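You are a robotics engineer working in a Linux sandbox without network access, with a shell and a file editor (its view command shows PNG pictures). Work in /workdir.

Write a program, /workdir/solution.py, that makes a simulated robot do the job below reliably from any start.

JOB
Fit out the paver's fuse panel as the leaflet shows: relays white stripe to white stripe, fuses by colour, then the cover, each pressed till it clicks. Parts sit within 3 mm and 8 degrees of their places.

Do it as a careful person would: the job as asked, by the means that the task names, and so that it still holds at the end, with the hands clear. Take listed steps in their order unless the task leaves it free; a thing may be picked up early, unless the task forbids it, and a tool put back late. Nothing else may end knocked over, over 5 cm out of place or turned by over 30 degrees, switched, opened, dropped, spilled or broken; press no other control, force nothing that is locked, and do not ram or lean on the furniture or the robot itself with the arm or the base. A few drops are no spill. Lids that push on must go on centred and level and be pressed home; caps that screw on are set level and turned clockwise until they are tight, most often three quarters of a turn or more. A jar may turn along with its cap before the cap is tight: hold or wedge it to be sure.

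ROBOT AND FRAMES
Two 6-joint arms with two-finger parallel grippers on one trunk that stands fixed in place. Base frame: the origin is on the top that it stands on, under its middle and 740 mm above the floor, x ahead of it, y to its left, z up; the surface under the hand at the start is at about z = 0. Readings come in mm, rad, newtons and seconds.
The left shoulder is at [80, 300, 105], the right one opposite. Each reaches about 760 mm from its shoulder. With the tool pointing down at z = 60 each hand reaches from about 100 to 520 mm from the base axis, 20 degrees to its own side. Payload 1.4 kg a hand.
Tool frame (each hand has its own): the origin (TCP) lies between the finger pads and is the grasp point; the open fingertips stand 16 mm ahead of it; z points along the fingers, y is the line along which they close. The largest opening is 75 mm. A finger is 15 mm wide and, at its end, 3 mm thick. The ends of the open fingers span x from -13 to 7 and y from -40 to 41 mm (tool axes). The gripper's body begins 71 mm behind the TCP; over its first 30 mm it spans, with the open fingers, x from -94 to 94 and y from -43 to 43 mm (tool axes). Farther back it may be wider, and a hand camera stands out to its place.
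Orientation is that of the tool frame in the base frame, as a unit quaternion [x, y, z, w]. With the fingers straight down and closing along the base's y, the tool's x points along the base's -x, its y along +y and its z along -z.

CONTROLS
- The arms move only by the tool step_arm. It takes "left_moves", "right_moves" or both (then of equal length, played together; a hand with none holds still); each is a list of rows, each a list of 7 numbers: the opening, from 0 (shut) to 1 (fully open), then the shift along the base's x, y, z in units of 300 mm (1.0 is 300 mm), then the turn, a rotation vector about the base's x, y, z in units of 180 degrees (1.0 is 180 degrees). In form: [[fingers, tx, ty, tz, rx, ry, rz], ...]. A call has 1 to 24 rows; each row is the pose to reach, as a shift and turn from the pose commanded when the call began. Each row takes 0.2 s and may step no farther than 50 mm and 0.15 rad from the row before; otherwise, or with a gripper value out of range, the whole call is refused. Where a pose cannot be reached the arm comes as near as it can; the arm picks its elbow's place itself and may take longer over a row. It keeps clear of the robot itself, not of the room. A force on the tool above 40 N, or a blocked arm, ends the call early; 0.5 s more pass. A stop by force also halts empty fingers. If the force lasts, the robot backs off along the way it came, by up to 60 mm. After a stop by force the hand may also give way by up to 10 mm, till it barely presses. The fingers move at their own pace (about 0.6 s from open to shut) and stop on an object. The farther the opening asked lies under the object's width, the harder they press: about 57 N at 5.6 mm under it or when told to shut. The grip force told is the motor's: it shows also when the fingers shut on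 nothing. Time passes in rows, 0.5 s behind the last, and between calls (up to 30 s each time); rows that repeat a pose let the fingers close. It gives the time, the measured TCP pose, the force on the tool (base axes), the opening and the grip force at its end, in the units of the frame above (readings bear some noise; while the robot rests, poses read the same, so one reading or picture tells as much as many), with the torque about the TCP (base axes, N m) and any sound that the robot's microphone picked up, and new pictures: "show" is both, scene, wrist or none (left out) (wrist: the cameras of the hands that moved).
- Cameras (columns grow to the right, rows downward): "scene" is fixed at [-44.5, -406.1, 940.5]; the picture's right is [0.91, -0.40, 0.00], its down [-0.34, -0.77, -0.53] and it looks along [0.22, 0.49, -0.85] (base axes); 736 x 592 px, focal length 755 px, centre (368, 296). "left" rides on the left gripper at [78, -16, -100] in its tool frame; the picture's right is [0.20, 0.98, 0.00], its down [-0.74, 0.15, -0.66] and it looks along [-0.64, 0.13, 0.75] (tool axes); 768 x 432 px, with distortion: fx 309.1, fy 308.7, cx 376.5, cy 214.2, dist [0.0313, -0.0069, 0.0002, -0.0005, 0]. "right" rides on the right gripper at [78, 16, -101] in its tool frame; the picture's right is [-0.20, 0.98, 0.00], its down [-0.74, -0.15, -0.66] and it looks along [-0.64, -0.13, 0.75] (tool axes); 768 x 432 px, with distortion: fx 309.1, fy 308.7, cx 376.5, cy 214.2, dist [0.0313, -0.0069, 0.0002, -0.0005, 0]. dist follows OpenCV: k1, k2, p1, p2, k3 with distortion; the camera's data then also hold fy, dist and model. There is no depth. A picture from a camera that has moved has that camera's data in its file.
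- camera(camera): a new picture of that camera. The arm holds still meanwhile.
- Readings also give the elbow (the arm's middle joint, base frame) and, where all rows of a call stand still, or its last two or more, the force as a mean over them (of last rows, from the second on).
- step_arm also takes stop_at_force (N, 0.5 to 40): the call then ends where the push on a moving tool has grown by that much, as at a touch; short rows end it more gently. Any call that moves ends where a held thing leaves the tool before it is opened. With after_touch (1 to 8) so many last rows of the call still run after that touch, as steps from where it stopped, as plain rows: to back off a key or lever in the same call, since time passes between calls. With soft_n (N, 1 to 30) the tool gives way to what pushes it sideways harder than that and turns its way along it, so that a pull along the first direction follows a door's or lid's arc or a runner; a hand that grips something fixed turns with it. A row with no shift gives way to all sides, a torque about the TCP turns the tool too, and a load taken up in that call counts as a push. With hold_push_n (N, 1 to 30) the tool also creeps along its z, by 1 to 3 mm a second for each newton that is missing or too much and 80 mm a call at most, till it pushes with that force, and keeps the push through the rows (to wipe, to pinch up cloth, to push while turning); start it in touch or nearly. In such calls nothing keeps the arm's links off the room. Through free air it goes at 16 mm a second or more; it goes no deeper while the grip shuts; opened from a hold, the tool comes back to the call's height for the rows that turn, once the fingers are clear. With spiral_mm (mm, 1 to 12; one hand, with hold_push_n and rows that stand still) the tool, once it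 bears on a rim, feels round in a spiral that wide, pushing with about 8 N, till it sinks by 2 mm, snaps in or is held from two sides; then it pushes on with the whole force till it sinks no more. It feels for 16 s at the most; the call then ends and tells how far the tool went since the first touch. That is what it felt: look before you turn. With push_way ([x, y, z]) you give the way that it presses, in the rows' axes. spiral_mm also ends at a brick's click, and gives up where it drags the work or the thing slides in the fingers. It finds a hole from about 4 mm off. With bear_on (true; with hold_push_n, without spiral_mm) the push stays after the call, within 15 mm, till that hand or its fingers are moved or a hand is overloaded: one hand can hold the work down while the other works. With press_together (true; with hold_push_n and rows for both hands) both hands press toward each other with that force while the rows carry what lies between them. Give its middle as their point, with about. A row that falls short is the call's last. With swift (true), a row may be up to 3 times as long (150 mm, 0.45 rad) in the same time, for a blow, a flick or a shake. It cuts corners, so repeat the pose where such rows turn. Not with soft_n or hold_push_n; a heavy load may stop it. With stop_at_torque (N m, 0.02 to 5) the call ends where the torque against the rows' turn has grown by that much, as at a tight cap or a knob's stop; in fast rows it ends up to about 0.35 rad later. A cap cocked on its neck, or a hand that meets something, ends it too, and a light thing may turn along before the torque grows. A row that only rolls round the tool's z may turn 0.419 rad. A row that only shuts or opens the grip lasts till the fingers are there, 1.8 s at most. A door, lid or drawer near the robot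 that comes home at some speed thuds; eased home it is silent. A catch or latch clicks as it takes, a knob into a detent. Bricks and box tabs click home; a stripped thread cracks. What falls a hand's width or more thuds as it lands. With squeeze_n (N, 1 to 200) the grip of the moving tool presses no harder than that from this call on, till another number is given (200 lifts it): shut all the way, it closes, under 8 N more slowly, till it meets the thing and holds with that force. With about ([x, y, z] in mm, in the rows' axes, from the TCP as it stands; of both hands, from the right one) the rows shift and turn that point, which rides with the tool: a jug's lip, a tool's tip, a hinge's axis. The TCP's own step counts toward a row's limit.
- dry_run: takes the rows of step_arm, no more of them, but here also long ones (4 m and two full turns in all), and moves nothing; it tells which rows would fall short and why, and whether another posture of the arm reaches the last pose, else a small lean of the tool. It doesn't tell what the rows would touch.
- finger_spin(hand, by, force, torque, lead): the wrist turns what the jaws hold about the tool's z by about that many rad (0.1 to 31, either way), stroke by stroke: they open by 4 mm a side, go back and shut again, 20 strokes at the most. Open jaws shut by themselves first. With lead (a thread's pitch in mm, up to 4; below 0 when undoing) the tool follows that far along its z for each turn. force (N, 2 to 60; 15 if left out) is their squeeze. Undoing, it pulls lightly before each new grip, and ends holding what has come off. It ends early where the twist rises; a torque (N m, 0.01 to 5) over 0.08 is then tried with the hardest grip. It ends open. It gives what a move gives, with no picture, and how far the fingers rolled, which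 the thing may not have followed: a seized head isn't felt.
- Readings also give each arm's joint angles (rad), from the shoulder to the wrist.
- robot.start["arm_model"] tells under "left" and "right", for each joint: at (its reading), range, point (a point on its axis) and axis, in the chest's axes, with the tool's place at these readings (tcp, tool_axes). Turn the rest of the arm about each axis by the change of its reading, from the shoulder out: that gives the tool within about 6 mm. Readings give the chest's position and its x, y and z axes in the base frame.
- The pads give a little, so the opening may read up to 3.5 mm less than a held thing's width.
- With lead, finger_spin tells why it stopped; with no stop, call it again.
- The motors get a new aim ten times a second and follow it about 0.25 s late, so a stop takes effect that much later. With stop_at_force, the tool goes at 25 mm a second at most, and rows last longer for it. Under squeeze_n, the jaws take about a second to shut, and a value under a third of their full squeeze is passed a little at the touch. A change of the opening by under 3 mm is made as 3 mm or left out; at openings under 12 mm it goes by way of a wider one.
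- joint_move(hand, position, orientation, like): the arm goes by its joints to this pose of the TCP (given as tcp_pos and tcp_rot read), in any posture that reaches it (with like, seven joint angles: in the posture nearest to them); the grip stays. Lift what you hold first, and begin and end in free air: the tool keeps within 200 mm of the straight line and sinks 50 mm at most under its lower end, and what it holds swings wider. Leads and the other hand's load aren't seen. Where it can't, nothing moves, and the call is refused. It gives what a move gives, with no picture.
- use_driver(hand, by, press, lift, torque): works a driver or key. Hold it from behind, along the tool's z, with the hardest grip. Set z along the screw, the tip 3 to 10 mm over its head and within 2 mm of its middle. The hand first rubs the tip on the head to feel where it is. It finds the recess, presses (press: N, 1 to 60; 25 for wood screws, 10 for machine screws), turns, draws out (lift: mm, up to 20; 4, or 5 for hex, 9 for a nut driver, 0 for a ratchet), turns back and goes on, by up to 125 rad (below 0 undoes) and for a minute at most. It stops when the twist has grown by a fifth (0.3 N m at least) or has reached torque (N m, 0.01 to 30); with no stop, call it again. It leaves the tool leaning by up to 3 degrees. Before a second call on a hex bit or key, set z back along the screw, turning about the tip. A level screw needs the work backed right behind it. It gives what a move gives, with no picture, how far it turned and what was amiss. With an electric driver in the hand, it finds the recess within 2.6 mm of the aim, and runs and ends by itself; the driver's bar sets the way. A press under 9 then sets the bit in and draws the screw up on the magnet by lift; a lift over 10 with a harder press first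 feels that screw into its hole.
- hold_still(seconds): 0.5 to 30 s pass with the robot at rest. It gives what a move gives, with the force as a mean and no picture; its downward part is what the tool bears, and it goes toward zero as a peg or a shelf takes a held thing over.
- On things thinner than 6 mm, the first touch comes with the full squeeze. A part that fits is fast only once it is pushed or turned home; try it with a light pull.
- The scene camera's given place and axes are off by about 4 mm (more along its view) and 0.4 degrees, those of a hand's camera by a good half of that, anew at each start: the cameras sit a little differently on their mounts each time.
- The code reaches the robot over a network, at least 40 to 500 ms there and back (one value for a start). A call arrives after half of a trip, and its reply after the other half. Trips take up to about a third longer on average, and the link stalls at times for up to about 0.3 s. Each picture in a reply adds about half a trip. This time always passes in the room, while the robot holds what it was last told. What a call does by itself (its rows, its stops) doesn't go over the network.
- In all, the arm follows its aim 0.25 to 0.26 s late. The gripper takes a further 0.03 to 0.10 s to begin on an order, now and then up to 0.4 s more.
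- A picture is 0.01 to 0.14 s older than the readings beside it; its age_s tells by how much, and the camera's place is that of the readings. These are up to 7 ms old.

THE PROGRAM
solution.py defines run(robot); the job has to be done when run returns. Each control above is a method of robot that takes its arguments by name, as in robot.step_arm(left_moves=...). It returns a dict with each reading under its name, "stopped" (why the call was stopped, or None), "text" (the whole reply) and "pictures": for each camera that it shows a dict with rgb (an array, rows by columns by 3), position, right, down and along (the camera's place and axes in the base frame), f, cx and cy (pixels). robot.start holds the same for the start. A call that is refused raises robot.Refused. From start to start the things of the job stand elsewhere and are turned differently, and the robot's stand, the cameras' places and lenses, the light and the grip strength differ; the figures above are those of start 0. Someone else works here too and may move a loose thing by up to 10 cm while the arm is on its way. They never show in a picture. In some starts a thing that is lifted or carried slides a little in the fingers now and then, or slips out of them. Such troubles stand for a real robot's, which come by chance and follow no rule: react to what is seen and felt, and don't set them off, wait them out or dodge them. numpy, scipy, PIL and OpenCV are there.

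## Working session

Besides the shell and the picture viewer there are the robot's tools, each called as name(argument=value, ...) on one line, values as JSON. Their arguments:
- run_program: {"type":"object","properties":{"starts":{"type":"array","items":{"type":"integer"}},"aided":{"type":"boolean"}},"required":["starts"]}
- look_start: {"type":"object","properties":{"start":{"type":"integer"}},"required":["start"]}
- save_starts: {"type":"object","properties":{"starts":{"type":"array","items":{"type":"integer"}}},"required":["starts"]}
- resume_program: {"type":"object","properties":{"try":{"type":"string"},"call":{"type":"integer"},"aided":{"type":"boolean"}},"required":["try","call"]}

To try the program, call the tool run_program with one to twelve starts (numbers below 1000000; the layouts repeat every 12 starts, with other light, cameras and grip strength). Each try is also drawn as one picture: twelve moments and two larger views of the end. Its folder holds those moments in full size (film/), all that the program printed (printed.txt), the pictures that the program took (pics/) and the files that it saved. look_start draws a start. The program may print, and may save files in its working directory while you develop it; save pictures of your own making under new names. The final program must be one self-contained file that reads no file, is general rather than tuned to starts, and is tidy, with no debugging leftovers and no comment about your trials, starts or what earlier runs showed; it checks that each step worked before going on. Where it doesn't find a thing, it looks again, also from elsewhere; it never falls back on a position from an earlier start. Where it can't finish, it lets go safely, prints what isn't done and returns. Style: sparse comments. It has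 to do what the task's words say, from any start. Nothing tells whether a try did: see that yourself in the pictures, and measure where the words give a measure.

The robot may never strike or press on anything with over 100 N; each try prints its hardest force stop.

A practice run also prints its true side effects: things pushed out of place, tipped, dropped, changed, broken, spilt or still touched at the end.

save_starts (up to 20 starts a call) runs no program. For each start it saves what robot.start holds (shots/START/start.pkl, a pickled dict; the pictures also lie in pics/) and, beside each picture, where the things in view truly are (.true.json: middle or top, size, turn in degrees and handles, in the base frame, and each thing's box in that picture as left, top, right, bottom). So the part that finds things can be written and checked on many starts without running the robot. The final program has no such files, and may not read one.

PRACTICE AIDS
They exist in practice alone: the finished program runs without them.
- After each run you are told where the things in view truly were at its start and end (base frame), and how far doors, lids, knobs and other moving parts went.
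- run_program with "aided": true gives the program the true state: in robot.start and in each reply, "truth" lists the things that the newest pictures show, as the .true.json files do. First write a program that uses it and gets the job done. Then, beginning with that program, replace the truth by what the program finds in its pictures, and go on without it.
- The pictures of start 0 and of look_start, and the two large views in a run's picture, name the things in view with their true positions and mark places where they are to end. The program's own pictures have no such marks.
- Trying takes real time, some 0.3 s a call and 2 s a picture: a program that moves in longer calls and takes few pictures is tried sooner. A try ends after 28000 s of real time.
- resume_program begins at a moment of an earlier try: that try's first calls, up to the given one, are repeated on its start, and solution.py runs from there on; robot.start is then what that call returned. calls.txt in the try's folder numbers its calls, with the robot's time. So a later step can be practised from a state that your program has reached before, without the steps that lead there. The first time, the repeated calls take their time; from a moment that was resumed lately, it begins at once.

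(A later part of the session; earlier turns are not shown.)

```bash
cd /workdir; cat src/e_fit.py src/f_parts.py src/h_find.py
```

```text
# ---------------------------------------------------------------- shapes in pictures

def ramp(value, none, full):
    return np.clip((value - none) / (full - none), 0, 1)


def paint_masks(view, window=np.s_[:, :]):
    """For each paint, a function that tells how much each pixel looks like it."""
    def tints(rgb):
        r, g, b = np.moveaxis(np.log(rgb.astype(np.float32) + 4), -1, 0)
        return r - g, b - g, g, .55 * r + .28 * g - .83 * b, .83 * r - 1.38 * g + .55 * b

    _, _, light, warm, off = tints(view.rgb[::6, ::6])
    wood = (warm > .12) & (warm < .6) & (np.abs(off + .03) < .1) & (light > 3.9)
    usual = [np.median(v[wood]) if wood.sum() > 200 else d for v, d in ((light, 4.75), (warm, .27), (off, -.03))]
    red, blue, light, warm, off = tints(cv2.GaussianBlur(view.rgb[window], (0, 0), .8))
    light, warm, off = light - usual[0], warm - usual[1], off - usual[2]
    neutral = ramp(warm, -.08, -.18) * ramp(np.abs(off), .16, .1) * ramp(blue, .36, .26)
    return dict(
        red=lambda: ramp(red, .5, .7) * ramp(blue, -.55, -.38),
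        orange=lambda: ramp(red, .36, .48) * ramp(blue, -.45, -.62),
        yellow=lambda: ramp(blue, -.52, -.72) * ramp(np.abs(red - .14), .26, .16),
        green=lambda: ramp(red, -.18, -.38) * ramp(blue, 0, -.16),
        blue=lambda: ramp(blue, .34, .5),
        brown=lambda: ramp(off, .045, .1) * ramp(off, .42, .3) * ramp(warm, .7, .45),
        grey=lambda: neutral * ramp(light, -.95, -.65),
        brass=lambda: ramp(warm + .3 * np.maximum(light, 0), .13, .27) * ramp(np.abs(off + .12), .22, .15),
        steel=lambda: ramp(warm, -.02, -.14) * ramp(np.abs(off), .2, .12) * ramp(blue, .36, .26),
        pale=lambda: ramp(warm, -.02, -.12) * ramp(np.abs(off), .16, .1) * ramp(light, -.05, .2),
        dark=lambda: ramp(warm, -.05, -.15) * ramp(np.abs(off), .2, .12) * ramp(light, .35, 0),
        ink=lambda: light,
        slit=lambda: -light)


def outline(points, front, back, pace):
    """The edges round a face as (from, to, its normal, the next face's normal), cut into short runs."""
    points = np.array(points, float)
    if np.cross(points[1] - points[0], points[2] - points[1]) @ front < 0:
        points = points[::-1]
    edges = []
    for a, b in zip(points, np.roll(points, -1, 0)):
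        stops = np.linspace(a, b, math.ceil(norm(b - a) / pace) + 1)
        beyond = unit(np.cross(b - a, front)) if back is None else back
        edges += [(c, d, front, beyond) for c, d in zip(stops, stops[1:])]
    return edges


def face(lo, hi, axis, level):
    points = corners(np.delete(lo, axis), np.delete(hi, axis))[[0, 1, 3, 2]]
    return np.insert(points, axis, level, axis=1)


def solid(lo, hi, pace):
    faces = [(face(lo, hi, k, end[k]), way * np.eye(3)[k]) for k in range(3) for way, end in ((-1, lo), (1, hi))]
    return [e for points, normal in faces for e in outline(points, normal, None, pace) if tuple(e[2]) > tuple(e[3])]


def plate(lo, hi, pace, sides=2):
    """A rectangle that shows from both sides, or is printed on a top face."""
    axis = int(np.argmin(np.subtract(hi, lo)))
    return outline(face(lo, hi, axis, lo[axis]), np.eye(3)[axis], np.eye(3)[axis] * (1 - sides), pace)


class Shape:
    """A box-like body with its edges by paint; the body's own paint is None."""

    def __init__(self, lo, hi, pace, extras=(), bottom=None):
        pieces = [(None, 1., solid(lo, hi, pace)), *extras]
        self.lo, self.hi = np.array(lo, float), np.array(hi, float)
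        self.middle, self.half = (self.lo + self.hi) / 2, (self.hi - self.lo) / 2
        self.bottom = lo[2] if bottom is None else bottom
        self.paints = [paint for paint, _, _ in pieces]
        self.ends = np.cumsum([0] + [len(edges) for _, _, edges in pieces])
        self.weight = np.concatenate([np.full(len(edges), weight) for _, weight, edges in pieces])
        self.a, self.b, self.front, self.back = map(np.array, zip(*[e for _, _, edges in pieces for e in edges]))
        self.inside = self.middle + self.half * np.vstack([corners((-.7,) * 3, (.7,) * 3), .6 * np.eye(3), -.6 * np.eye(3)])
        self.radius = norm(self.a - self.middle, axis=1).max()


class Evidence:
    """What one view shows round a point, made ready to rate poses of a shape."""

    def __init__(self, view, shape, colour, point, slack=15., floor=-50.):
        self.view, self.shape, self.colour, self.floor = view, shape, colour, floor
        self.scale = view.f[0] / max(norm(point - view.pose[:3, 3]), 60.)
        reach = shape.radius + slack
        pixels = view.project(point + corners((-reach, -reach, -min(reach, 45)), (reach, reach, min(reach, 45))))
        self.corner = np.clip(pixels.min(0), 0, view.size - 16).astype(int)
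        far = np.clip(pixels.max(0), self.corner + 16, view.size).astype(int)
        window = np.s_[self.corner[1]:far[1], self.corner[0]:far[0]]
        self.clear = (view.blind[window] == 0).astype(np.float32)
        masks = paint_masks(view, window)
        self.masks = [masks[paint or colour]().astype(np.float32) for paint in shape.paints]
        image = cv2.GaussianBlur(view.rgb[window].astype(np.float32), (0, 0), .8)
        gx, gy = (cv2.Sobel(image, -1, 1 - k, k) / 8 for k in (0, 1))
        doubled = np.dstack([(gx * gx - gy * gy).sum(2), 2 * (gx * gy).sum(2)])
        peak = cv2.dilate(norm(doubled, axis=2), np.ones((5, 5))) + (2 + .025 * image.mean(2)) ** 2
        self.edges = doubled * (self.clear / peak)[..., None]
        self.fields = {}

    def field(self, blur):
        """Per paint: edge directions and the slope of its mask, softened to reach about `blur` mm."""
        if blur not in self.fields:
            sigma = max(blur * self.scale, .5)
            gain = math.hypot(sigma, 1.) * self.clear[..., None]
            edges = cv2.GaussianBlur(self.edges, (0, 0), sigma)
            soft = [cv2.GaussianBlur(mask, (0, 0), sigma) for mask in self.masks]
            self.fields[blur] = [np.dstack([edges, cv2.Sobel(m, -1, 1, 0) * .3, cv2.Sobel(m, -1, 0, 1) * .3]) * gain
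                                 for m in soft], np.dstack([(soft[0] - .5) * self.clear, self.clear])
        return self.fields[blur]

    def rate(self, poses, blur):
        """For each pose: outline matched and outline in view (mm), and how the body's inside agrees."""
        shape, view, (fields, body) = self.shape, self.view, self.field(blur)
        R, p = poses[:, :3, :3], poses[:, None, :3, 3]
        eye = (view.pose[:3, 3] - p) @ R
        middles = (shape.a + shape.b) / 2
        sight = eye - middles
        front, back = ((sight * normal).sum(-1) > 0 for normal in (shape.front, shape.back))
        a, b, inside = (points @ R.transpose(0, 2, 1) + p for points in (shape.a, shape.b, shape.inside))
        shown = (front | back) & (a[..., 2] + b[..., 2] > 2 * self.floor)
        extra = np.s_[:, shape.ends[1]:]
        shown[extra] &= ~pierces(eye - shape.middle, middles[None][extra] - shape.middle, shape.half - .3)
        a, b = view.project(a), view.project(b)
        at, way = (a + b) / 2 - self.corner, unit(b - a)
        seen = np.hstack([view.sample(at[:, i:j], field) for field, i, j in zip(fields, shape.ends, shape.ends[1:])])
        x, y = way[..., 0], way[..., 1]
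        match = (seen[..., 0] * (y * y - x * x) - seen[..., 1] * 2 * x * y
                 + .6 * (seen[..., 2] * y - seen[..., 3] * x) * (1. * front - back))
        length = norm(np.cross(shape.b - shape.a, unit(sight)), axis=-1) * shown * shape.weight
        filled = view.sample(view.project(inside) - self.corner, body)
        return (length * match).sum(1), (length * view.sample(at, self.clear)).sum(1), filled.mean(1)


def rating(evidence, poses, blur):
    total = np.zeros(len(poses))
    for part in np.array_split(np.arange(len(poses)), len(poses) // 400 + 1):
        for one in evidence:
            matched, _, filled = one.rate(poses[part], blur)
            total[part] += min(one.scale, 1.6) * (matched + (2 + min(blur, 2.)) * min(one.shape.radius, 40.) * filled[:, 0])
    return total


def quality(evidence, pose):
    """The share of the outline that is found, of the body that has its paint, and that is in view."""
    matched, length, filled = (sum(np.array(v) * min(one.scale, 1.6) for v, one in zip(column, evidence))[0]
                               for column in zip(*[one.rate(pose[None], .6) for one in evidence]))
    weight = sum(min(one.scale, 1.6) for one in evidence)
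    return matched / max(length, 1.), filled[0] / max(filled[1], 1e-3) + .5, filled[1] / weight


def varied(pose, pivot, axes, steps):
    """The pose shifted (mm) and turned (degrees) about one of its points by each step."""
    turns = Rotation.from_rotvec(np.radians(steps[:, 3:]) @ axes.T).as_matrix()
    out = np.tile(np.eye(4), (len(steps), 1, 1))
    out[:, :3, :3] = turns @ pose[:3, :3]
    out[:, :3, 3] = apply(pose, pivot) + steps[:, :3] @ axes.T - out[:, :3, :3] @ pivot
    return out


def refine(evidence, pose, spread, blurs=(2., 1., .4), axes=np.eye(3), hold=.3):
    """The best pose near a given one, and its rating; `spread` tells how free it is each way."""
    rng, pivot, spread = np.random.default_rng(0), evidence[0].shape.middle, np.array(spread, float)
    count = 14 * np.count_nonzero(spread)
    weights = np.log(count // 4 + .5) - np.log(np.arange(count // 4) + 1)
    weights /= weights.sum()
    mean, cover = np.zeros(6), np.eye(6)
    for blur in blurs:
        for _ in range(5):
            draws = rng.normal(size=(count // 2, 6)) @ np.linalg.cholesky(cover).T
            draws = np.vstack([draws, -draws])
            tried = (mean + draws) * (spread > 0)
            rates = rating(evidence, varied(pose, pivot, axes, tried * spread), blur) - hold * (tried ** 2).sum(1)
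            best = draws[np.argsort(-rates)[:len(weights)]] * (spread > 0)
            mean, cover = mean + weights @ best, .25 * cover + .8 * best.T * weights @ best + 1e-6 * np.eye(6)
    pose = varied(pose, pivot, axes, mean[None] * spread)
    return pose[0], rating(evidence, pose, blurs[-1])[0]


def best_seeds(evidence, seeds, count, blur):
    """The likeliest poses among the seeds, no two of them alike."""
    shape, chosen = evidence[0].shape, []
    seeds = seeds[np.argsort(-rating(evidence, seeds, blur))]
    while len(seeds) and len(chosen) < count:
        chosen.append(seeds[0])
        apart = (seeds - seeds[0])[:, :3] @ np.c_[corners(shape.lo, shape.hi), np.ones(8)].T
        seeds = seeds[norm(apart, axis=1).max(1) > 12]
    return chosen


# ---------------------------------------------------------------- the parts
# A part's frame: the middle of its head, z up when it is fitted, x across the panel.

def prong(x, y, half_x, half_y, top, bottom):
    edges = plate((x - half_x, y - half_y, bottom), (x + half_x, y + half_y, top), 4.5)
    return [e for e in edges if min(e[0][2], e[1][2]) < top - .1]


FUSE = Shape((-14.3, -3.7, -21.6), (14.3, 3.7, 0), 6., bottom=-34.4, extras=[
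    ('steel', .8, [e for x in (-8.2, 8.2) for e in prong(x, 0, 4.3, 0, -21.6, -34.4)])])
RELAY = Shape((-13.9, -13.9, -28), (13.9, 13.9, 0), 6., bottom=-38., extras=[
    ('brass', 1.2, [e for pin in ((-10.2, 0, 0, 3.1), (6.2, 0, 3.1, 0), (0, 8.6, 3.1, 0), (0, -8.6, 3.1, 0))
                   for e in prong(*pin, -28, -38)]),
    ('ink', 1., plate((-12.3, -10.5, 0), (-7.3, 10.5, 0), 5.5, 1))])
COVER = Shape((-29.3, -127.3, -36), (29.3, 127.3, 0), 15., extras=[
    ('yellow', 1.5, [e for y in (-96.8, 96.8) for e in plate((-22, y - 17.2, 0), (22, y + 17.2, 0), 9., 1)])])
RACK = Shape((-20.5, -114, -18), (20.5, 114, 0), 20., extras=[
    ('slit', 1., [e for y in range(-95, 96, 38) for e in plate((-13, y - .8, 0), (13, y + .8, 0), 9., 1)])])
LEAFLET = Shape((3, -212, -2), (305, 212, 0), 30.)

CUBE_TURNS = Rotation.create_group('O').as_matrix().round()
LYING = [rx(90), rx(-90), ry(90), ry(-90)]
RESTS = {FUSE: [rx(90), rx(-90)], RELAY: [np.eye(3), *LYING, rx(180)], COVER: [np.eye(3)]}
NAMES = {FUSE: 'fuse', RELAY: 'relay', COVER: 'cover'}


def resting(shape, R, x, y):
    """The pose on the table of a part so turned, with the middle of its body over (x, y)."""
    low = (corners((*shape.lo[:2], shape.bottom), shape.hi) @ R[2]).min() - .4 * (shape is FUSE)
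    return frame(R, (x - R[0] @ shape.middle, y - R[1] @ shape.middle, -low))


def nearest_rest(shape, pose):
    rest = max(RESTS[shape], key=lambda R: R[2] @ pose[2, :3])
    return resting(shape, rz(heading((pose[:3, :3] @ rest.T)[:, 0])) @ rest, *apply(pose, shape.middle)[:2])


def apart(shape, A, B):
    """How far the body's corners lie from each other in two poses."""
    points = corners(shape.lo, shape.hi)
    return norm(apply(A, points) - apply(B, points), axis=1).max()


class Part:
    def __init__(self, shape, colour):
        self.shape, self.colour = shape, colour
        self.name = NAMES[shape] if shape is COVER else f'{colour} {NAMES[shape]}'
        self.pose = self.place = None

    def middle(self):
        return apply(self.pose, self.shape.middle)

    def boxes(self):
        shape = self.shape
        return [] if self.pose is None else [box(self.pose, (*shape.lo[:2], shape.bottom), shape.hi + .3)]


def turned(shape, pose):
    """The pose with the body turned in place by every quarter turn."""
    return np.array([pose @ frame(R, shape.middle - R @ shape.middle) for R in CUBE_TURNS])


def fit_loose(evidence, point):
    """The pose of a part that lies or stands somehow near a point, and how sure its way round is."""
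    shape = evidence[0].shape
    if shape is FUSE:
        tilts, yaws, levels = [rx(90), rx(60), rx(120), ry(90), np.eye(3)], range(0, 360, 18), point[2:]
    else:
        tilts, yaws, levels = [np.eye(3), rx(-90)], range(0, 360, 18), (14, 24) if point[2] < 35 else (24, 50)
    places = np.vstack([grid(point[0] + np.arange(-8, 9, 4), point[1] + np.arange(-8, 9, 4), z).reshape(-1, 3) for z in levels])
    seeds = np.array([frame(R, p - R @ shape.middle) for R in [rz(a) @ t for a in yaws for t in tilts] for p in places])
    fits = [refine(evidence, seed, (2, 2, 2, 7, 7, 7)) for seed in best_seeds(evidence[:3], seeds, 3, 2.)]
    pose = max(fits, key=lambda fit: fit[1])[0]
    fits = [refine(evidence, seed, (1, 1, 1, 2, 2, 2), (1., .4)) for seed in best_seeds(evidence, turned(shape, pose), 4, 1.)]
    pose, rate = max(fits, key=lambda fit: fit[1])
    rival = max([r for p, r in fits if p[:3, 2] @ pose[:3, 2] < .7], default=.7 * rate)
    rest = nearest_rest(shape, pose)
    if apart(shape, rest, pose) < 5:
        rest, rest_rate = refine(evidence, rest, (1, 1, 0, 0, 0, 2), (1., .4))
        pose = rest if rest_rate > .88 * rate else pose
    return pose, 1 - rival / max(rate, 1.)


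# ---------------------------------------------------------------- finding things

CHART_X, CHART_Y = np.arange(-520., 270., 4.), np.arange(-640., 640., 4.)
LEVELS = (4., 14., 26., 40.)


class Finder(Bench):
    """Finds the rack, the leaflet and the parts in the pictures."""

    def screens(self, view):
        return Room(PANEL[:3] + self.fixtures + robot_boxes(self.stand) + view.screens)

    def clarity(self, view, points):
        """How well each point shows in a view; zero where it is hidden."""
        eye = view.pose[:3, 3]
        shown = ((points - eye) @ view.pose[:3, 2] > 40) & view.sees(view.project(points))
        shown[shown] = ~self.screens(view).hides(eye, points[shown])
        return shown * (250 / norm(eye - points, axis=1)) ** 2 * np.maximum(unit(eye - points)[:, 2], 0)

    def witnesses(self, views, points, count):
        """The views that show some points best, from different sides."""
        middle, chosen = points.mean(0), []
        values = np.array([self.clarity(view, points) for view in views])
        values = values.mean(1) * (values > 0).mean(1)
        while len(chosen) < count and values.max() > .02:
            chosen.append(views[int(values.argmax())])
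            values *= [min(1., angle(view.pose[:3, 3] - middle, chosen[-1].pose[:3, 3] - middle) / 25) ** 2 for view in views]
        return chosen

    def chart(self, views, paints, levels):
        """Per paint and level, a map of how well the views agree that the paint is there."""
        cells = np.array([grid(CHART_X, CHART_Y, z) for z in levels])
        total, maps = np.full(cells.shape[:3], .03), {paint: np.zeros(cells.shape[:3]) for paint in paints}
        for view in views:
            pixels, masks = view.project(cells), paint_masks(view)
            weight = view.sees(pixels) * 1.
            weight[weight > 0] = np.sqrt(self.clarity(view, cells[weight > 0]))
            total += weight
            for paint in paints:
                maps[paint] += weight * view.sample(pixels, masks[paint]().astype(np.float32))
        return {paint: (maps[paint] / total).astype(np.float32) for paint in paints}

    def find_bar(self, views, shape, colour, patches):
        """A long flat thing on the table, from a pattern of (paint, weight, half width, from, to) on its top."""
        top = -shape.lo[2]
        maps = self.chart(views, {patch[0] for patch in patches}, [top])
        offsets, found = grid(*[np.arange(-160., 161., 4.)] * 2, 0), []
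        for yaw in range(0, 180, 6):
            x, y, _ = np.abs(np.moveaxis(offsets @ rz(yaw), -1, 0))
            match = 0
            for paint, weight, half, near, far in patches:
                kernel = ((x < half) & (y >= near) & (y < far)).astype(np.float32)
                match += weight * cv2.filter2D(maps[paint][0], -1, kernel / kernel.sum())
            i, j = np.unravel_index(match.argmax(), match.shape)
            found.append((match[i, j], frame(rz(yaw), (CHART_X[i], CHART_Y[j], top))))
        pose = max(found, key=lambda entry: entry[0])[1]
        views = self.witnesses(views, apply(pose, corners(shape.lo, shape.hi) * (1, 1, 0)), 5)
        if views:
            evidence = [Evidence(view, shape, colour, apply(pose, shape.middle), 30) for view in views]
            pose = max((refine(evidence, pose @ shift(0, y), (4, 4, 0, 0, 0, 2), (3., 1.5, .5)) for y in (-12, 0, 12)),
                       key=lambda fit: fit[1])[0]
            say('bar', colour, pose[:3, 3], heading(pose[:, 0]), np.array(quality(evidence, pose)))
            if quality(evidence, pose)[0] > .3:
                return pose
        return None

    def find_fixtures(self):
        """Puts the true leaflet and rack in the place of the room that was kept free for them."""
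        seeds = np.array([frame(rz(yaw), (x, y, 0)) @ frame(ry(-60))
                          for x in range(50, 230, 15) for y in range(-300, 300, 20) for yaw in range(-35, 36, 7)])
        board = grid(np.arange(100, 201, 50), np.arange(-300, 201, 100), 60).reshape(-1, 3)
        evidence = [Evidence(view, LEAFLET, 'pale', board.mean(0), 300) for view in self.witnesses(self.views, board, 6)]
        if evidence:
            pose = max((refine(evidence, seed, (8, 12, 0, 0, 0, 4), (8., 4., 2., 1.))
                        for seed in best_seeds(evidence, seeds, 3, 10.)), key=lambda fit: fit[1])[0]
            say('leaflet', pose[:3, 3], heading(pose[:, 0]), np.array(quality(evidence, pose)))
            if quality(evidence, pose)[0] > .2:
                self.fixtures.append(box(pose, (0, -214, -160), (308, 214, 0), 3.))
                self.fixtures.append(box(pose @ frame(ry(60)), (0, -214, 0), (200, 214, 6), 3.))
                self.unseen.pop()
        pose = self.find_bar(self.views, RACK, 'pale', [('pale', 2, 20, 0, 118), ('pale', -2, 40, 0, 150)])
        if pose is not None:
            self.fixtures += [box(pose, RACK.lo, RACK.hi), box(pose, (-21, -138, -18), (21, 138, -13)),
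                              box(pose, (-6, -133, -18), (6, 133, -8))]

    def find_cover(self, part, views):
        part.pose = self.find_bar(views, COVER, 'dark', [('yellow', 1, 20, 82, 112), ('dark', .5, 26, 0, 76)])

    def judge(self, part, views, point):
        """Fits a part near a point; gives its merit, its pose and how sure its way round is."""
        views = self.witnesses(views, point + corners((-10, -10, 2), (10, 10, 8)), 4)
        if not views:
            return 0., None, 0.
        evidence = [Evidence(view, part.shape, part.colour, point) for view in views]
        pose, sure = fit_loose(evidence, point)
        outline, filled, _ = quality(evidence, pose)
        say('  fit', part.name, apply(pose, part.shape.middle), pose[:3, 2], len(views), float(outline), float(filled), float(sure))
        odd = apart(part.shape, pose, nearest_rest(part.shape, pose)) > 1
        return outline * min(1., filled / .6) * (1 - .15 * odd) * (1 - .25 * (len(views) == 1)), pose, sure

    def find_small(self, parts, views):
        """Looks for fuses and relays wherever the views agree on their colours."""
        maps = self.chart(views, {'brass'} | {part.colour for part in parts}, LEVELS)
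        pins = .25 + .75 * ramp(cv2.dilate(cv2.blur(maps['brass'][1], (2, 2)), np.ones((13, 13))), .05, .3)
        for part in parts:
            size, power = (3, 1) if part.shape is FUSE else (5, 4 if part.colour == 'grey' else 2)
            likely = np.array([(cv2.blur(level, (size, size)) - 1.2 * cv2.blur(level, (3 * size + 6,) * 2)) * (1 - z / 120)
                               for level, z in zip(maps[part.colour] ** power, LEVELS)])
            likely *= pins if part.shape is RELAY else 1
            index = np.argwhere(likely > .04)
            points = np.c_[CHART_X[index[:, 1]], CHART_Y[index[:, 2]], np.array(LEVELS)[index[:, 0]]]
            taken = PANEL + self.fixtures + robot_boxes(self.stand) + [b for other in self.parts for b in other.boxes()]
            room = Room(taken).distances(points).min(0) if len(points) else np.zeros(0)
            values = likely[tuple(index.T)] * ramp(room, -4, 3 if part.shape is FUSE else 12)
            best = (.33, None)
            for _ in range(5):
                if values.max(initial=0) < .04 or best[0] > .5:
                    break
                point = points[values.argmax()]
                say('  try', part.name, point, float(values.max()))
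                merit, pose, _ = self.judge(part, views, point)
                if merit > best[0] and Room(taken).distances(apply(pose, part.shape.middle)[None]).min() > .7 * part.shape.half.min():
                    best = merit, pose
                values[norm(points[:, :2] - point[:2], axis=1) < 22] = 0
            part.pose = best[1]

    def find(self, parts, views):
        for part in parts:
            part.pose = None
            if part.shape is COVER:
                self.find_cover(part, views)
        small = [part for part in parts if part.shape is not COVER]
        if small:
            self.find_small(sorted(small, key=lambda part: part.shape is RELAY), views)
```

```bash
cd /workdir; cat build.py dev_tail.py exp/sub.py exp/lib.py exp/util.py exp/ds.py exp/v8.py exp/v5.py
```

```text
import sys,glob
# usage: build.py final | dev [extra.py ...] [run:start:call]
mode=sys.argv[1]; extra=[a for a in sys.argv[2:] if a.endswith('.py')]; res=[a for a in sys.argv[2:] if ':' in a]
s=''.join(open(f).read() for f in sorted(glob.glob('/workdir/src/*.py')))+''.join('\n'+open(f).read() for f in extra)
if mode=='final':
    s=''.join(l for l in s.splitlines(True) if not l.strip().startswith(('say(','note(')))
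else:
    s+=open('/workdir/dev_tail.py').read()
    if res:
        n,st,c=res[0].split(':'); s=s.replace('RESUME = None',"RESUME = ('/workdir/runs/%03d_start%s/log.pkl', %s)"%(int(n),st,c))
open('/workdir/solution.py','w').write(s)
print(len(s.splitlines()),'lines')


# ================================================================ development recorder
import pickle, traceback, os, sys, time


class Recorder:
    def __init__(s, robot, replay=None):
        s.r, s.log, s.Refused = robot, [], robot.Refused
        s.replay = replay or []
        s.start = s.rec('start', {}, s.unpack(s.replay[0]) if s.replay else robot.start)

    @staticmethod
    def unpack(d):
        r = {k: v for k, v in d.items() if k not in ('pics', 'call', 'notes', 'refused')}
        r['pictures'] = {c: dict(p, rgb=cv2.imdecode(p['rgb'], 1)[:, :, ::-1].copy()) for c, p in d['pics'].items()}
        return r

    def rec(s, name, kw, r):
        d = {k: v for k, v in r.items() if k != 'pictures'}
        d['pics'] = {c: {k: (v if k != 'rgb' else cv2.imencode('.png', v[:, :, ::-1])[1]) for k, v in p.items()}
                     for c, p in (r.get('pictures') or {}).items()}
        d['call'] = (name, kw); d['notes'] = {}
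        s.log.append(d)
        return r

    def __getattr__(s, name):
        def call(**kw):
            if len(s.log) < len(s.replay):
                d = s.replay[len(s.log)]
                if d['call'][0] != name: print('REPLAY DIVERGES', len(s.log), name, d['call'][0])
                if 'refused' in d:
                    s.log.append(d); raise s.Refused(d['refused'])
                return s.rec(name, kw, s.unpack(d))
            try:
                r = getattr(s.r, name)(**kw)
            except s.Refused as e:
                s.rec(name, kw, {'refused': str(e)}); print('REFUSED', len(s.log) - 1, name, e)
                raise
            if r.get('stopped'): print('  [%d] STOPPED' % len(s.log), r['stopped'])
            return s.rec(name, kw, r)
        return call


def note(**kw):
    REC.log[-1]['notes'].update(kw)


def say(*a):
    if len(REC.log) >= len(REC.replay): print('[%d]' % (len(REC.log) - 1), *['%.2f' % x if isinstance(x, float) else x for x in a])


np.set_printoptions(precision=2, suppress=True, linewidth=170)
_run = run
RESUME = None
TAIL = 3


def run(robot):
    global REC
    real_out = sys.stdout
    sys.stdout = open('say.txt', 'w')
    replay = None
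    if RESUME:
        replay = pickle.load(open(RESUME[0], 'rb'))[:RESUME[1] + 1]
    REC = Recorder(robot, replay)
    try:
        _run(REC)
    except BaseException:
        traceback.print_exc(file=sys.stdout)
    finally:
        pickle.dump(REC.log, open('log.pkl', 'wb'))
        sys.stdout.close(); sys.stdout = real_out
        print(''.join(open('say.txt').readlines()[-TAIL:])[-200 * TAIL:])
        print('calls', len(REC.log), 'pics', sum(len(d['pics']) for d in REC.log), 'cpu %.0f' % time.process_time())
def sub(f,a,b):
    f='/workdir/src/'+f if '/' not in f else f
    s=open(f).read(); assert s.count(a)==1,(f,s.count(a),a); open(f,'w').write(s.replace(a,b))
import sys,time,glob; sys.path.insert(0,'/workdir/exp')
from util import *
for f in sorted(glob.glob('/workdir/src/*.py')): exec(compile(open(f).read(),f,'exec'))
np.set_printoptions(precision=2,suppress=True,linewidth=170)
def say(*a): print(*['%.2f' % x if isinstance(x, float) else x for x in a])
def note(**k): pass
import pickle,cv2,numpy as np,glob
def loadlog(n,start='*'):
    f=glob.glob(f'/workdir/runs/{n:03d}_start{start}/log.pkl')[0]
    return pickle.load(open(f,'rb'))
def pics(log,cam=None):
    out=[]
    for i,d in enumerate(log):
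        for c,p in d['pics'].items():
            if cam and c!=cam: continue
            q=dict(p); q['bgr']=cv2.imdecode(p['rgb'],1); q['rgb']=q['bgr'][:,:,::-1]; q['i']=i; q['cam']=c; out.append(q)
    return out
def sheet(ims,cols,fn,scale=1,labels=None):
    ims=[cv2.resize(i,None,fx=scale,fy=scale,interpolation=cv2.INTER_CUBIC if scale>1 else cv2.INTER_AREA) if scale!=1 else i.copy() for i in ims]
    h=max(i.shape[0] for i in ims); w=max(i.shape[1] for i in ims)
    rows=(len(ims)+cols-1)//cols
    S=np.zeros((rows*h,cols*w,3),np.uint8)
    for k,i in enumerate(ims):
        i=np.ascontiguousarray(i)
        if i.ndim==2: i=cv2.cvtColor(i,cv2.COLOR_GRAY2BGR)
        if labels is not None: cv2.putText(i,str(labels[k]),(4,14),0,.5,(0,255,255),1)
        S[k//cols*h:k//cols*h+i.shape[0],k%cols*w:k%cols*w+i.shape[1]]=i
    cv2.imwrite(fn,S)
exec(open('/workdir/exp/lib.py').read())
PANELS={0:(330,150,0),4:(330,150,0),6:(330,150,0),1:(330,50,0),2:(330,50,0),7:(330,50,0),8:(330,50,0),9:(330,0,0),10:(330,-50,0),11:(330,-50,0)}
def load(st,n=None):
    log=loadlog(n or (14 if st==29 else 15),st)
    k0=[i for i,d in enumerate(log) if 'stand' in d['notes']][0]
    stand=log[k0]['notes']['stand']; poses=log[k0]['notes']['poses']
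    views=[]
    for i,d in enumerate(log):
        if 'pose' in d['notes']:
            for c,p in d['pics'].items():
                if c=='scene': continue
                v=View(dict(p,rgb=cv2.imdecode(p['rgb'],1)[:,:,::-1])); v.cam=c; v.i=i
                v.part=d['notes'].get('part'); v.truth=d.get('truth',[]); v.q=d['notes']['q']
                v.width=d.get(c+'_width',0)
                hand=frame(Rotation.from_quat(log[0][c+'_tcp_rot']).as_matrix(),log[0][c+'_tcp_pos'])
                v.pose=inv(hand)@View(dict(log[0]['pics'][c],rgb=v.rgb)).read
                for piece in hand_pieces(v.width): v.hide(piece,2)
                v.pose=poses[len(views)] if len(views)<len(poses) else d['notes']['pose']
                v.survey=len(views)<len(poses)
                views.append(v)
    lay=st%12
    if lay in PANELS: true=inv(shift(*PANELS[lay]))
    else: true=stand
    T={}
    for d in log:
        for t in d.get('truth',[]): T.setdefault((t['name'],tuple(t['centre'])),t)
    return dict(views=views,stand=stand,true=true,things=list(T.values()),log=log)
exec(open('/workdir/exp/v5.py').read())
class Fake:
    def __init__(s,log): s.start=dict(log[0],pictures={c:dict(p,rgb=cv2.imdecode(p['rgb'],1)[:,:,::-1]) for c,p in log[0]['pics'].items()})
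def bench(st,cls):
    D=load(st); b=cls(Fake(D['log'])); b.stand=D['stand']
    k0=[i for i,d in enumerate(D['log']) if 'stand' in d['notes']][0]
    for a,f in zip(b.arms,D['log'][k0]['notes']['faults']):
        a.faults=f.copy(); a.stand=b.stand; a.q=a.home
        v=[v for v in D['views'] if v.cam==a.name][0]
        a.stand=v.pose@inv(a.pose(v.q)@a.eye())@a.stand
    b.views=[v for v in D['views'] if v.survey]
    for v in b.views: v.screens=arm_boxes(b.arms[v.cam=='left'])
    return D,b
if sys.argv[0].endswith('v8.py'):
  for st in map(int,sys.argv[1:]):
    D,b=bench(st,Finder); t0=time.time(); print('---',st)
    out=[]; _say=say; say=lambda *a: out.append(a)
    b.parts=[Part(RELAY,c) for c in SOCKET_COLOURS]+[Part(FUSE,c) for c in SLOT_COLOURS]+[Part(COVER,'dark')]
    b.find_fixtures(); b.find(b.parts,b.views); say=_say
    t=[t for t in D['things'] if 'leaflet' in t['name']][0]
    W=D['true']@frame(rz(t['yaw']+90),(*t['centre'][:2],0))@shift(-96)
    say('true leaflet',W[:2,3],heading(W[:,0]),'time',time.time()-t0)
    for o in out:
        if o[0] in('bar','leaflet') or o[0]=='  fit' and (o[-3]<.55 or o[-1]<.08): say(*o)
    line=[]
    for p in b.parts:
        if p.pose is None: line.append(p.name+' MISSING'); continue
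        c=apply(p.pose,(0,0,p.shape.bottom/2))
        t=min((t for t in D['things'] if t['name'].endswith(p.name)),key=lambda t:norm(apply(D['true'],t['centre'])-c))
        dy=wrap(heading(-p.pose[:3,2])-t['yaw']-heading(D['true'][:3,0])) if abs(p.pose[2,2])<.8 else 0
        line.append('%s %.1f/%.0f'%(p.name[:3],norm(c-apply(D['true'],t['centre'])),dy)+(' roll%d'%p.pose[2,1] if p.shape is RELAY and p.pose[2,1]>-.9 else ''))
    print(' | '.join(line))
    if st in (24,33):
        T=inv(b.fixtures[2][0])@shift(0,0,9); vs=b.witnesses(b.views,apply(T,corners(RACK.lo,RACK.hi)*(1,1,0)),3)
        sheet([draw(v,RACK,T,380,1.3) for v in vs],3,f'v/r{st}.png')
exec(open('/workdir/exp/ds.py').read())
def draw(view,shape,pose,size=120,zoom=2,centre=None):
    c=view.project(apply(pose,shape.middle)) if centre is None else centre
    M=np.array([[zoom,0,size*zoom/2-c[0]*zoom],[0,zoom,size*zoom/2-c[1]*zoom]])
    im=cv2.warpAffine(np.ascontiguousarray(view.rgb[:,:,::-1]),M,(int(size*zoom),)*2,flags=cv2.INTER_CUBIC)
    eye=apply(inv(pose),view.pose[:3,3]); mid=(shape.a+shape.b)/2; s=eye-mid
    vis=((s*shape.front).sum(1)>0)|((s*shape.back).sum(1)>0)
    vis[shape.ends[1]:]&=~pierces(eye-shape.middle,mid[shape.ends[1]:]-shape.middle,shape.half-.3)
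    for a,b in zip(shape.a[vis],shape.b[vis]):
        a,b=[(view.project(apply(pose,p))@M[:,:2].T+M[:,2])*16 for p in (a*.75+b*.25,a*.25+b*.75)]
        if max(np.abs(a).max(),np.abs(b).max())<1e5: cv2.line(im,tuple(a.astype(int).tolist()),tuple(b.astype(int).tolist()),(255,0,255),1,cv2.LINE_AA,4)
    return im
def good_views(views,p,n=4):
    out=[]
    for v in views:
        if (p-v.pose[:3,3])@v.pose[:3,2]<40: continue
        if v.sees(v.project(p+corners((-12,-12,0),(12,12,0)))).all() and not Room(PANEL[:3]).hides(v.pose[:3,3],p[None])[0]: out.append(v)
    return sorted(out,key=lambda v:norm(v.pose[:3,3]-p)/unit(v.pose[:3,3]-p)[2]**.5)[:n]
def lying(shape,p,yaws,rests):
    out=[]
    for R in rests:
        for yaw in yaws:
            Q=rz(yaw)@R; out.append(frame(Q,p-Q@shape.middle))
    return np.array(out)
if __name__=='__main__' and sys.argv[0].endswith('v5.py'):
  ims=[];fits=[]
  for st in map(int,sys.argv[1:]):
    D=load(st)
    for t in D['things']:
        kind=t['name'].split()[-1]
        if kind not in('fuse','relay'): continue
        shape=FUSE if kind=='fuse' else RELAY; p=apply(D['true'],t['centre'])
        vs=good_views(D['views'],p)
        t0=time.time()
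        ev=[Evidence(v,shape,t['name'].split()[0],p) for v in vs]
        rests=[rx(90)] if p[2]<20 else [np.eye(3)]
        seeds=np.concatenate([lying(shape,p+(dx,dy,6*(p[2]>20)),range(0,360,15),rests) for dx in (-6,-3,0,3,6) for dy in (-6,-3,0,3,6)])
        res=[refine(ev,s,(2,2,2,6,6,6)) for s in best_seeds(ev,seeds,3,2.)]
        P,r=max(res,key=lambda x:x[1])
        c=apply(P,(0,0,shape.bottom/2))
        print(st,t['name'][:9].ljust(9),c-p,'yaw %.1f'%wrap(heading(-P[:3,2])-t['yaw']-heading(D['true'][:3,0])),'tilt',np.degrees(np.arcsin(P[2,[0,2]])),np.array([x[1] for x in res]).round(),np.array(quality(ev,P)),'%.1fs'%(time.time()-t0))
        ims+=[draw(v,shape,P,100,1.85) for v in vs[:2]]; fits.append((st,t['name'],P,[v.i for v in vs]))
  sheet(ims[:48],8,'v/a.png'); pickle.dump(fits,open('exp/fits.pkl','wb'))
```

```bash
cd /workdir; cat exp/e6run.py exp/e7run.py; ls runs; ls exp
```

```text
def held(arm,name,half):
    for t in arm.reply['truth']:
        c=np.array(t['centre'])-(330,150,0)
        if t['name']==name and norm(c-arm.pose()[:3,3])<60:
            d=rz(t['yaw'])@ry(-t['tilt'])@-UP
            X=inv(arm.pose()); d=X[:3,:3]@d; c=apply(X,c)
            th=math.degrees(math.atan2(d[0],d[2])); say('held',c,d,th)
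            return c*(1,0,1)+half*np.array([math.sin(math.radians(th)),0,math.cos(math.radians(th))]),th
def insert(arm,name,half,y,yaw,boxes,top,depth):
    tip,th=held(arm,name,half)
    at=lambda z: tool((0,y,z),yaw,th)@shift(*-tip)
    go(arm,at(75),boxes)
    arm.slide(at(top+6),10); say(arm.settle(at(top+3),tip)); arm.send([],1,'wrist'); tell(arm,name,'hover')
    for z in np.linspace(top-2,top-depth,3):
        arm.slide(at(z),3,show='wrist'); tell(arm,name,z); say(gap(arm.pose()@shift(*tip),at(z)@shift(*tip)))
    for F in (4,8,12,16,20,24,28,32):
        arm.push(at(z),tip,F,hold=2,show='wrist'); tell(arm,name,F); say(gap(arm.pose()@shift(*tip),at(z)@shift(*tip)))
        if 'click' in arm.reply['text']: print({k:v for k,v in arm.reply.items() if 'click' in str(v) and k!='text'}); break
    arm.push(at(z),tip,1,hold=1)
    arm.grip(38,4,squeeze_n=200)
    arm.slide(at(75),show='wrist'); tell(arm,name,'left')
def run(robot):
    arms,stand,boxes=startup(robot)
    L,R=arms
    R.send(R.lead(route(R,R.park,boxes+arm_boxes(L),20)))
    boxes=boxes+arm_boxes(R)
    calibrate(L,boxes,10)
    arm=L; name='yellow fuse'
    c=np.array([88-330,98-150,0.]); yaw=103
    T=tool(c+(0,0,17),yaw+180)@shift(-14,0,0)
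    arm.opening=45/75
    go(arm,shift(0,0,60)@T,boxes)
    arm.slide(shift(0,0,14)@T); say(arm.settle(shift(0,0,12)@T))
    arm.slide(T,5); say(arm.settle(T))
    arm.grip(0,6,squeeze_n=15,show='wrist'); tell(arm,name,'shut')
    arm.slide(shift(0,0,70)@T,show='wrist'); tell(arm,name,'up')
    P=np.array([-1,0,12.]); Lb=32.; y=-60
    def at(beta,pitch,extra=0,up=0):
        c,s=cos_sin(beta)
        return tool((26.4+Lb*c+extra,y,29+Lb*s+up),0,pitch)@shift(*-P)
    go(arm,at(40,40,6,50),boxes)
    arm.slide(at(40,40,6)); arm.grip(0,4,squeeze_n=2,show='wrist'); tell(arm,name,'ready')
    for seq in ([(b,40) for b in range(40,91,5)],[(90,p) for p in range(36,-1,-4)]):
        arm.send(arm.lead([arm.solve(at(*s)) for s in seq]),1,'wrist'); tell(arm,name,seq[-1]); say(gap(arm.pose(),at(*seq[-1])))
    arm.grip(0,4,squeeze_n=200,show='wrist'); tell(arm,name,'tight')
    arm.slide(at(90,0,4,40),show='wrist'); tell(arm,name,'up')
    insert(arm,name,17,-34,-90,boxes,36,9)

    name='brown relay'; c=np.array([219-330,159-150,0.]); yaw=79
    T=tool(c+(0,0,26),yaw+180)@shift(-12,0,0)
    arm.opening=48/75
    go(arm,shift(0,0,60)@T,boxes)
    arm.slide(shift(0,0,24)@T); say(arm.settle(shift(0,0,22)@T))
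    arm.slide(T,5); say(arm.settle(T))
    arm.grip(0,6,squeeze_n=15,show='wrist'); tell(arm,name,'shut')
    arm.slide(shift(0,0,70)@T,show='wrist'); tell(arm,name,'up')
    y=60
    def at(h,pitch,up=0): return tool((26+h,y,45+up),0,pitch)@shift(*-P)
    go(arm,at(36,40,50),boxes)
    arm.slide(at(36,40)); arm.grip(0,4,squeeze_n=2,show='wrist'); tell(arm,name,'ready')
    for seq in ([(h,40) for h in range(32,21,-2)],[(h,40) for h in range(20,13,-2)],[(14,p) for p in range(36,19,-4)],[(14,p) for p in range(16,-1,-4)]):
        arm.send(arm.lead([arm.solve(at(*s)) for s in seq]),1,'wrist'); tell(arm,name,seq[-1]); say(gap(arm.pose(),at(*seq[-1])))
    arm.grip(0,4,squeeze_n=200,show='wrist'); tell(arm,name,'tight')
    arm.slide(at(18,0,50),show='wrist'); tell(arm,name,'up')
def hear(arm):
    if arm.reply.get('heard'): say('HEARD',arm.reply['heard'])
def truth(arm,name,near):
    arm.send([],1,'both')
    T=[t for t in arm.reply['truth'] if t['name']==name]
    t=min(T,key=lambda t:norm(np.array(t['centre'])-(330,150,0)-near)); say(t)
    return np.array(t['centre'])-(330,150,0),t['yaw']
def run(robot):
    arms,stand,boxes=startup(robot)
    L,R=arms
    R.send(R.lead(route(R,R.park,boxes+arm_boxes(L),20)))
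    boxes=boxes+arm_boxes(R)
    calibrate(L,boxes,10)
    arm=L
    name='grey relay'; c=np.array([232-330,326-150,0.]); yaw=-12
    T=tool(c+(0,0,26),yaw)@shift(6,0,0)
    arm.opening=48/75
    go(arm,shift(0,0,60)@T,boxes)
    arm.slide(shift(0,0,24)@T); say(arm.settle(shift(0,0,22)@T,tries=2))
    arm.slide(T,5,show='wrist')
    arm.grip(0,6,squeeze_n=200,show='wrist'); tell(arm,name,'shut')
    arm.slide(shift(0,0,70)@T,show='wrist'); tell(arm,name,'up')
    spot=np.array([-40.,215,0])
    def ok(T): return arm.solve(T) is not None and arm.solve(shift(0,0,50)@T) is not None
    say([y for y in range(-180,180,15) if ok(tool(spot+(0,0,16),y,45)@shift(0,0,-10))],[y for y in range(-180,180,15) if ok(tool(spot+(0,0,30),y,-45)@shift(0,0,-10))])
    yaw=0
    T=tool(spot+(0,0,26),yaw)@shift(6,0,0)
    go(arm,shift(0,0,60)@T,boxes); arm.slide(T,8); arm.grip(44,4); 
    arm.slide(shift(0,0,40)@T); c,_=truth(arm,name,spot)
    G=tool(c*(1,1,0)+(0,0,16),yaw,45)@shift(0,0,-10)
    G=frame(None,-8*rz(yaw)[:,0])@G
    go(arm,shift(0,0,50)@G,boxes[:1]); arm.slide(G,8); say(arm.settle(G,tries=2))
    arm.grip(0,6,show='both'); tell(arm,name,'shut')
    arm.slide(shift(0,0,70)@G,show='wrist'); tell(arm,name,'up')
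    spot=np.array([-90.,200,0])
    say([y for y in range(-180,180,15) if ok(tool(spot+(0,0,30),y,-45)@shift(0,0,-10))])
    for yw in (-90,-75,-105,-120,90,105,120):
        S=tool(spot+(0,0,30),yw,-45)@shift(0,0,-10)
        if ok(S): break
    say(yw)
    go(arm,shift(0,0,50)@S,boxes[:1]); arm.slide(shift(0,0,5)@S,8); say(arm.settle(shift(0,0,3)@S,tries=3)); arm.send([],1,'wrist'); tell(arm,name,'above')
    arm.slide(shift(0,0,-2)@S,2,show='both'); tell(arm,name,'down')
    arm.grip(48,4,show='wrist'); tell(arm,name,'open')
    arm.slide(shift(0,0,50)@S,8,show='wrist')
    go(arm,tool(spot+(0,0,75),-20,0),boxes[:1]); truth(arm,name,spot)
    c=np.array([-92.,205,0]); tip=np.array([-2,0,36.])
    T=tool(c,-2,0)@shift(*-tip)
    arm.slide(shift(0,0,30)@T); arm.settle(shift(0,0,25)@T,tries=2); arm.slide(T,5); arm.settle(T,tries=2)
    arm.grip(0,6,show='wrist'); tell(arm,name,'shut'); tip=apply(inv(arm.pose()),c)*(1,0,1); say(tip)
    arm.slide(shift(0,0,70)@T,show='wrist')
    at=lambda z: tool((0,99,z),0,0)@shift(*-tip)
    go(arm,at(70),boxes[:1]); arm.slide(at(42),10); say(arm.settle(at(39),tip)); arm.send([],1,'wrist'); tell(arm,name,'hover')
    for z in (34,30,26,22,18,14):
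        arm.slide(at(z),3,show='wrist'); tell(arm,name,z); say(gap(arm.pose()@shift(*tip),at(z)@shift(*tip)))
    for F in (4,8,12,16,20,24,28,32):
        arm.push(at(z),tip,F,hold=2,show='wrist'); tell(arm,name,F); say(gap(arm.pose()@shift(*tip),at(z)@shift(*tip)))
        if arm.reply.get('heard'): break
    arm.push(at(z),tip,1,hold=1)
    arm.grip(38,4,squeeze_n=200)
    arm.slide(at(75),show='wrist'); tell(arm,name,'left')
    name='fuse panel cover'; c=np.array([-90.,286,0]); tip=np.array([-2,0,32.]); arm.opening=1.
    T=tool(c,8,0)@shift(*-tip)
    go(arm,shift(0,0,50)@T,boxes[:1],show='wrist'); arm.slide(shift(0,0,25)@T); arm.settle(shift(0,0,23)@T,tries=2); arm.slide(T,5); arm.settle(T,tries=2)
    arm.grip(0,6,show='wrist'); tell(arm,name,'shut')
    arm.slide(shift(0,0,90)@T,show='both'); tell(arm,name,'up')
    tip=np.array([-2,-.6,30.7]); at=lambda z: tool((0,0,z),-90,0)@shift(*-tip)
    go(arm,at(90),boxes[:1],show='both'); arm.slide(at(65),10); say(arm.settle(at(62),tip)); arm.send([],1,'wrist'); tell(arm,name,'hover')
    arm.slide(at(45),5); say(arm.settle(at(42),tip)); arm.send([],1,'wrist'); tell(arm,name,'hover')
    for z in (38,35,32,29):
        arm.slide(at(z),3,show='wrist'); tell(arm,name,z); say(gap(arm.pose()@shift(*tip),at(z)@shift(*tip)))
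    for F in (4,8,12,16,20,24,28,32):
        arm.push(at(z),tip,F,hold=2,show='wrist'); tell(arm,name,F); say(gap(arm.pose()@shift(*tip),at(z)@shift(*tip)))
        if arm.reply.get('heard'): break
    arm.push(at(z),tip,1,hold=1)
    arm.grip(75,4,squeeze_n=200)
    arm.slide(at(95),show='both'); tell(arm,name,'left')
002_start2
003_start0
004_start12
004_start13
004_start14
004_start15
004_start16
004_start17
004_start18
004_start19
004_start20
004_start21
004_start22
004_start23
005_start13
005_start14
005_start23
006_start0
007_start0
008_start0
009_start0
010_start0
011_start0
012_start0
013_start0
014_start29
015_start24
015_start25
015_start26
015_start27
015_start28
015_start30
015_start31
015_start32
015_start33
015_start34
015_start35
016_start0
ba1.pkl
ba1.py
ba2.pkl
ba2.py
base0.py
cal.pkl
col.pkl
ds.py
e1.py
e2.py
e3.py
e4.py
e4run.py
e5run.py
e6run.py
e7run.py
e8run.py
e9run.py
fits.pkl
geo.py
kin.py
lib.py
panels.pkl
sub.py
t1.py
t10.py
t2.py
t3.py
t4.py
t5.py
t6.py
t7.py
t8.py
t9.py
util.py
v1.py
v10.py
v11.py
v2.py
v3.py
v4.py
v5.py
v6.py
v7.py
v8.py
v9.py
```

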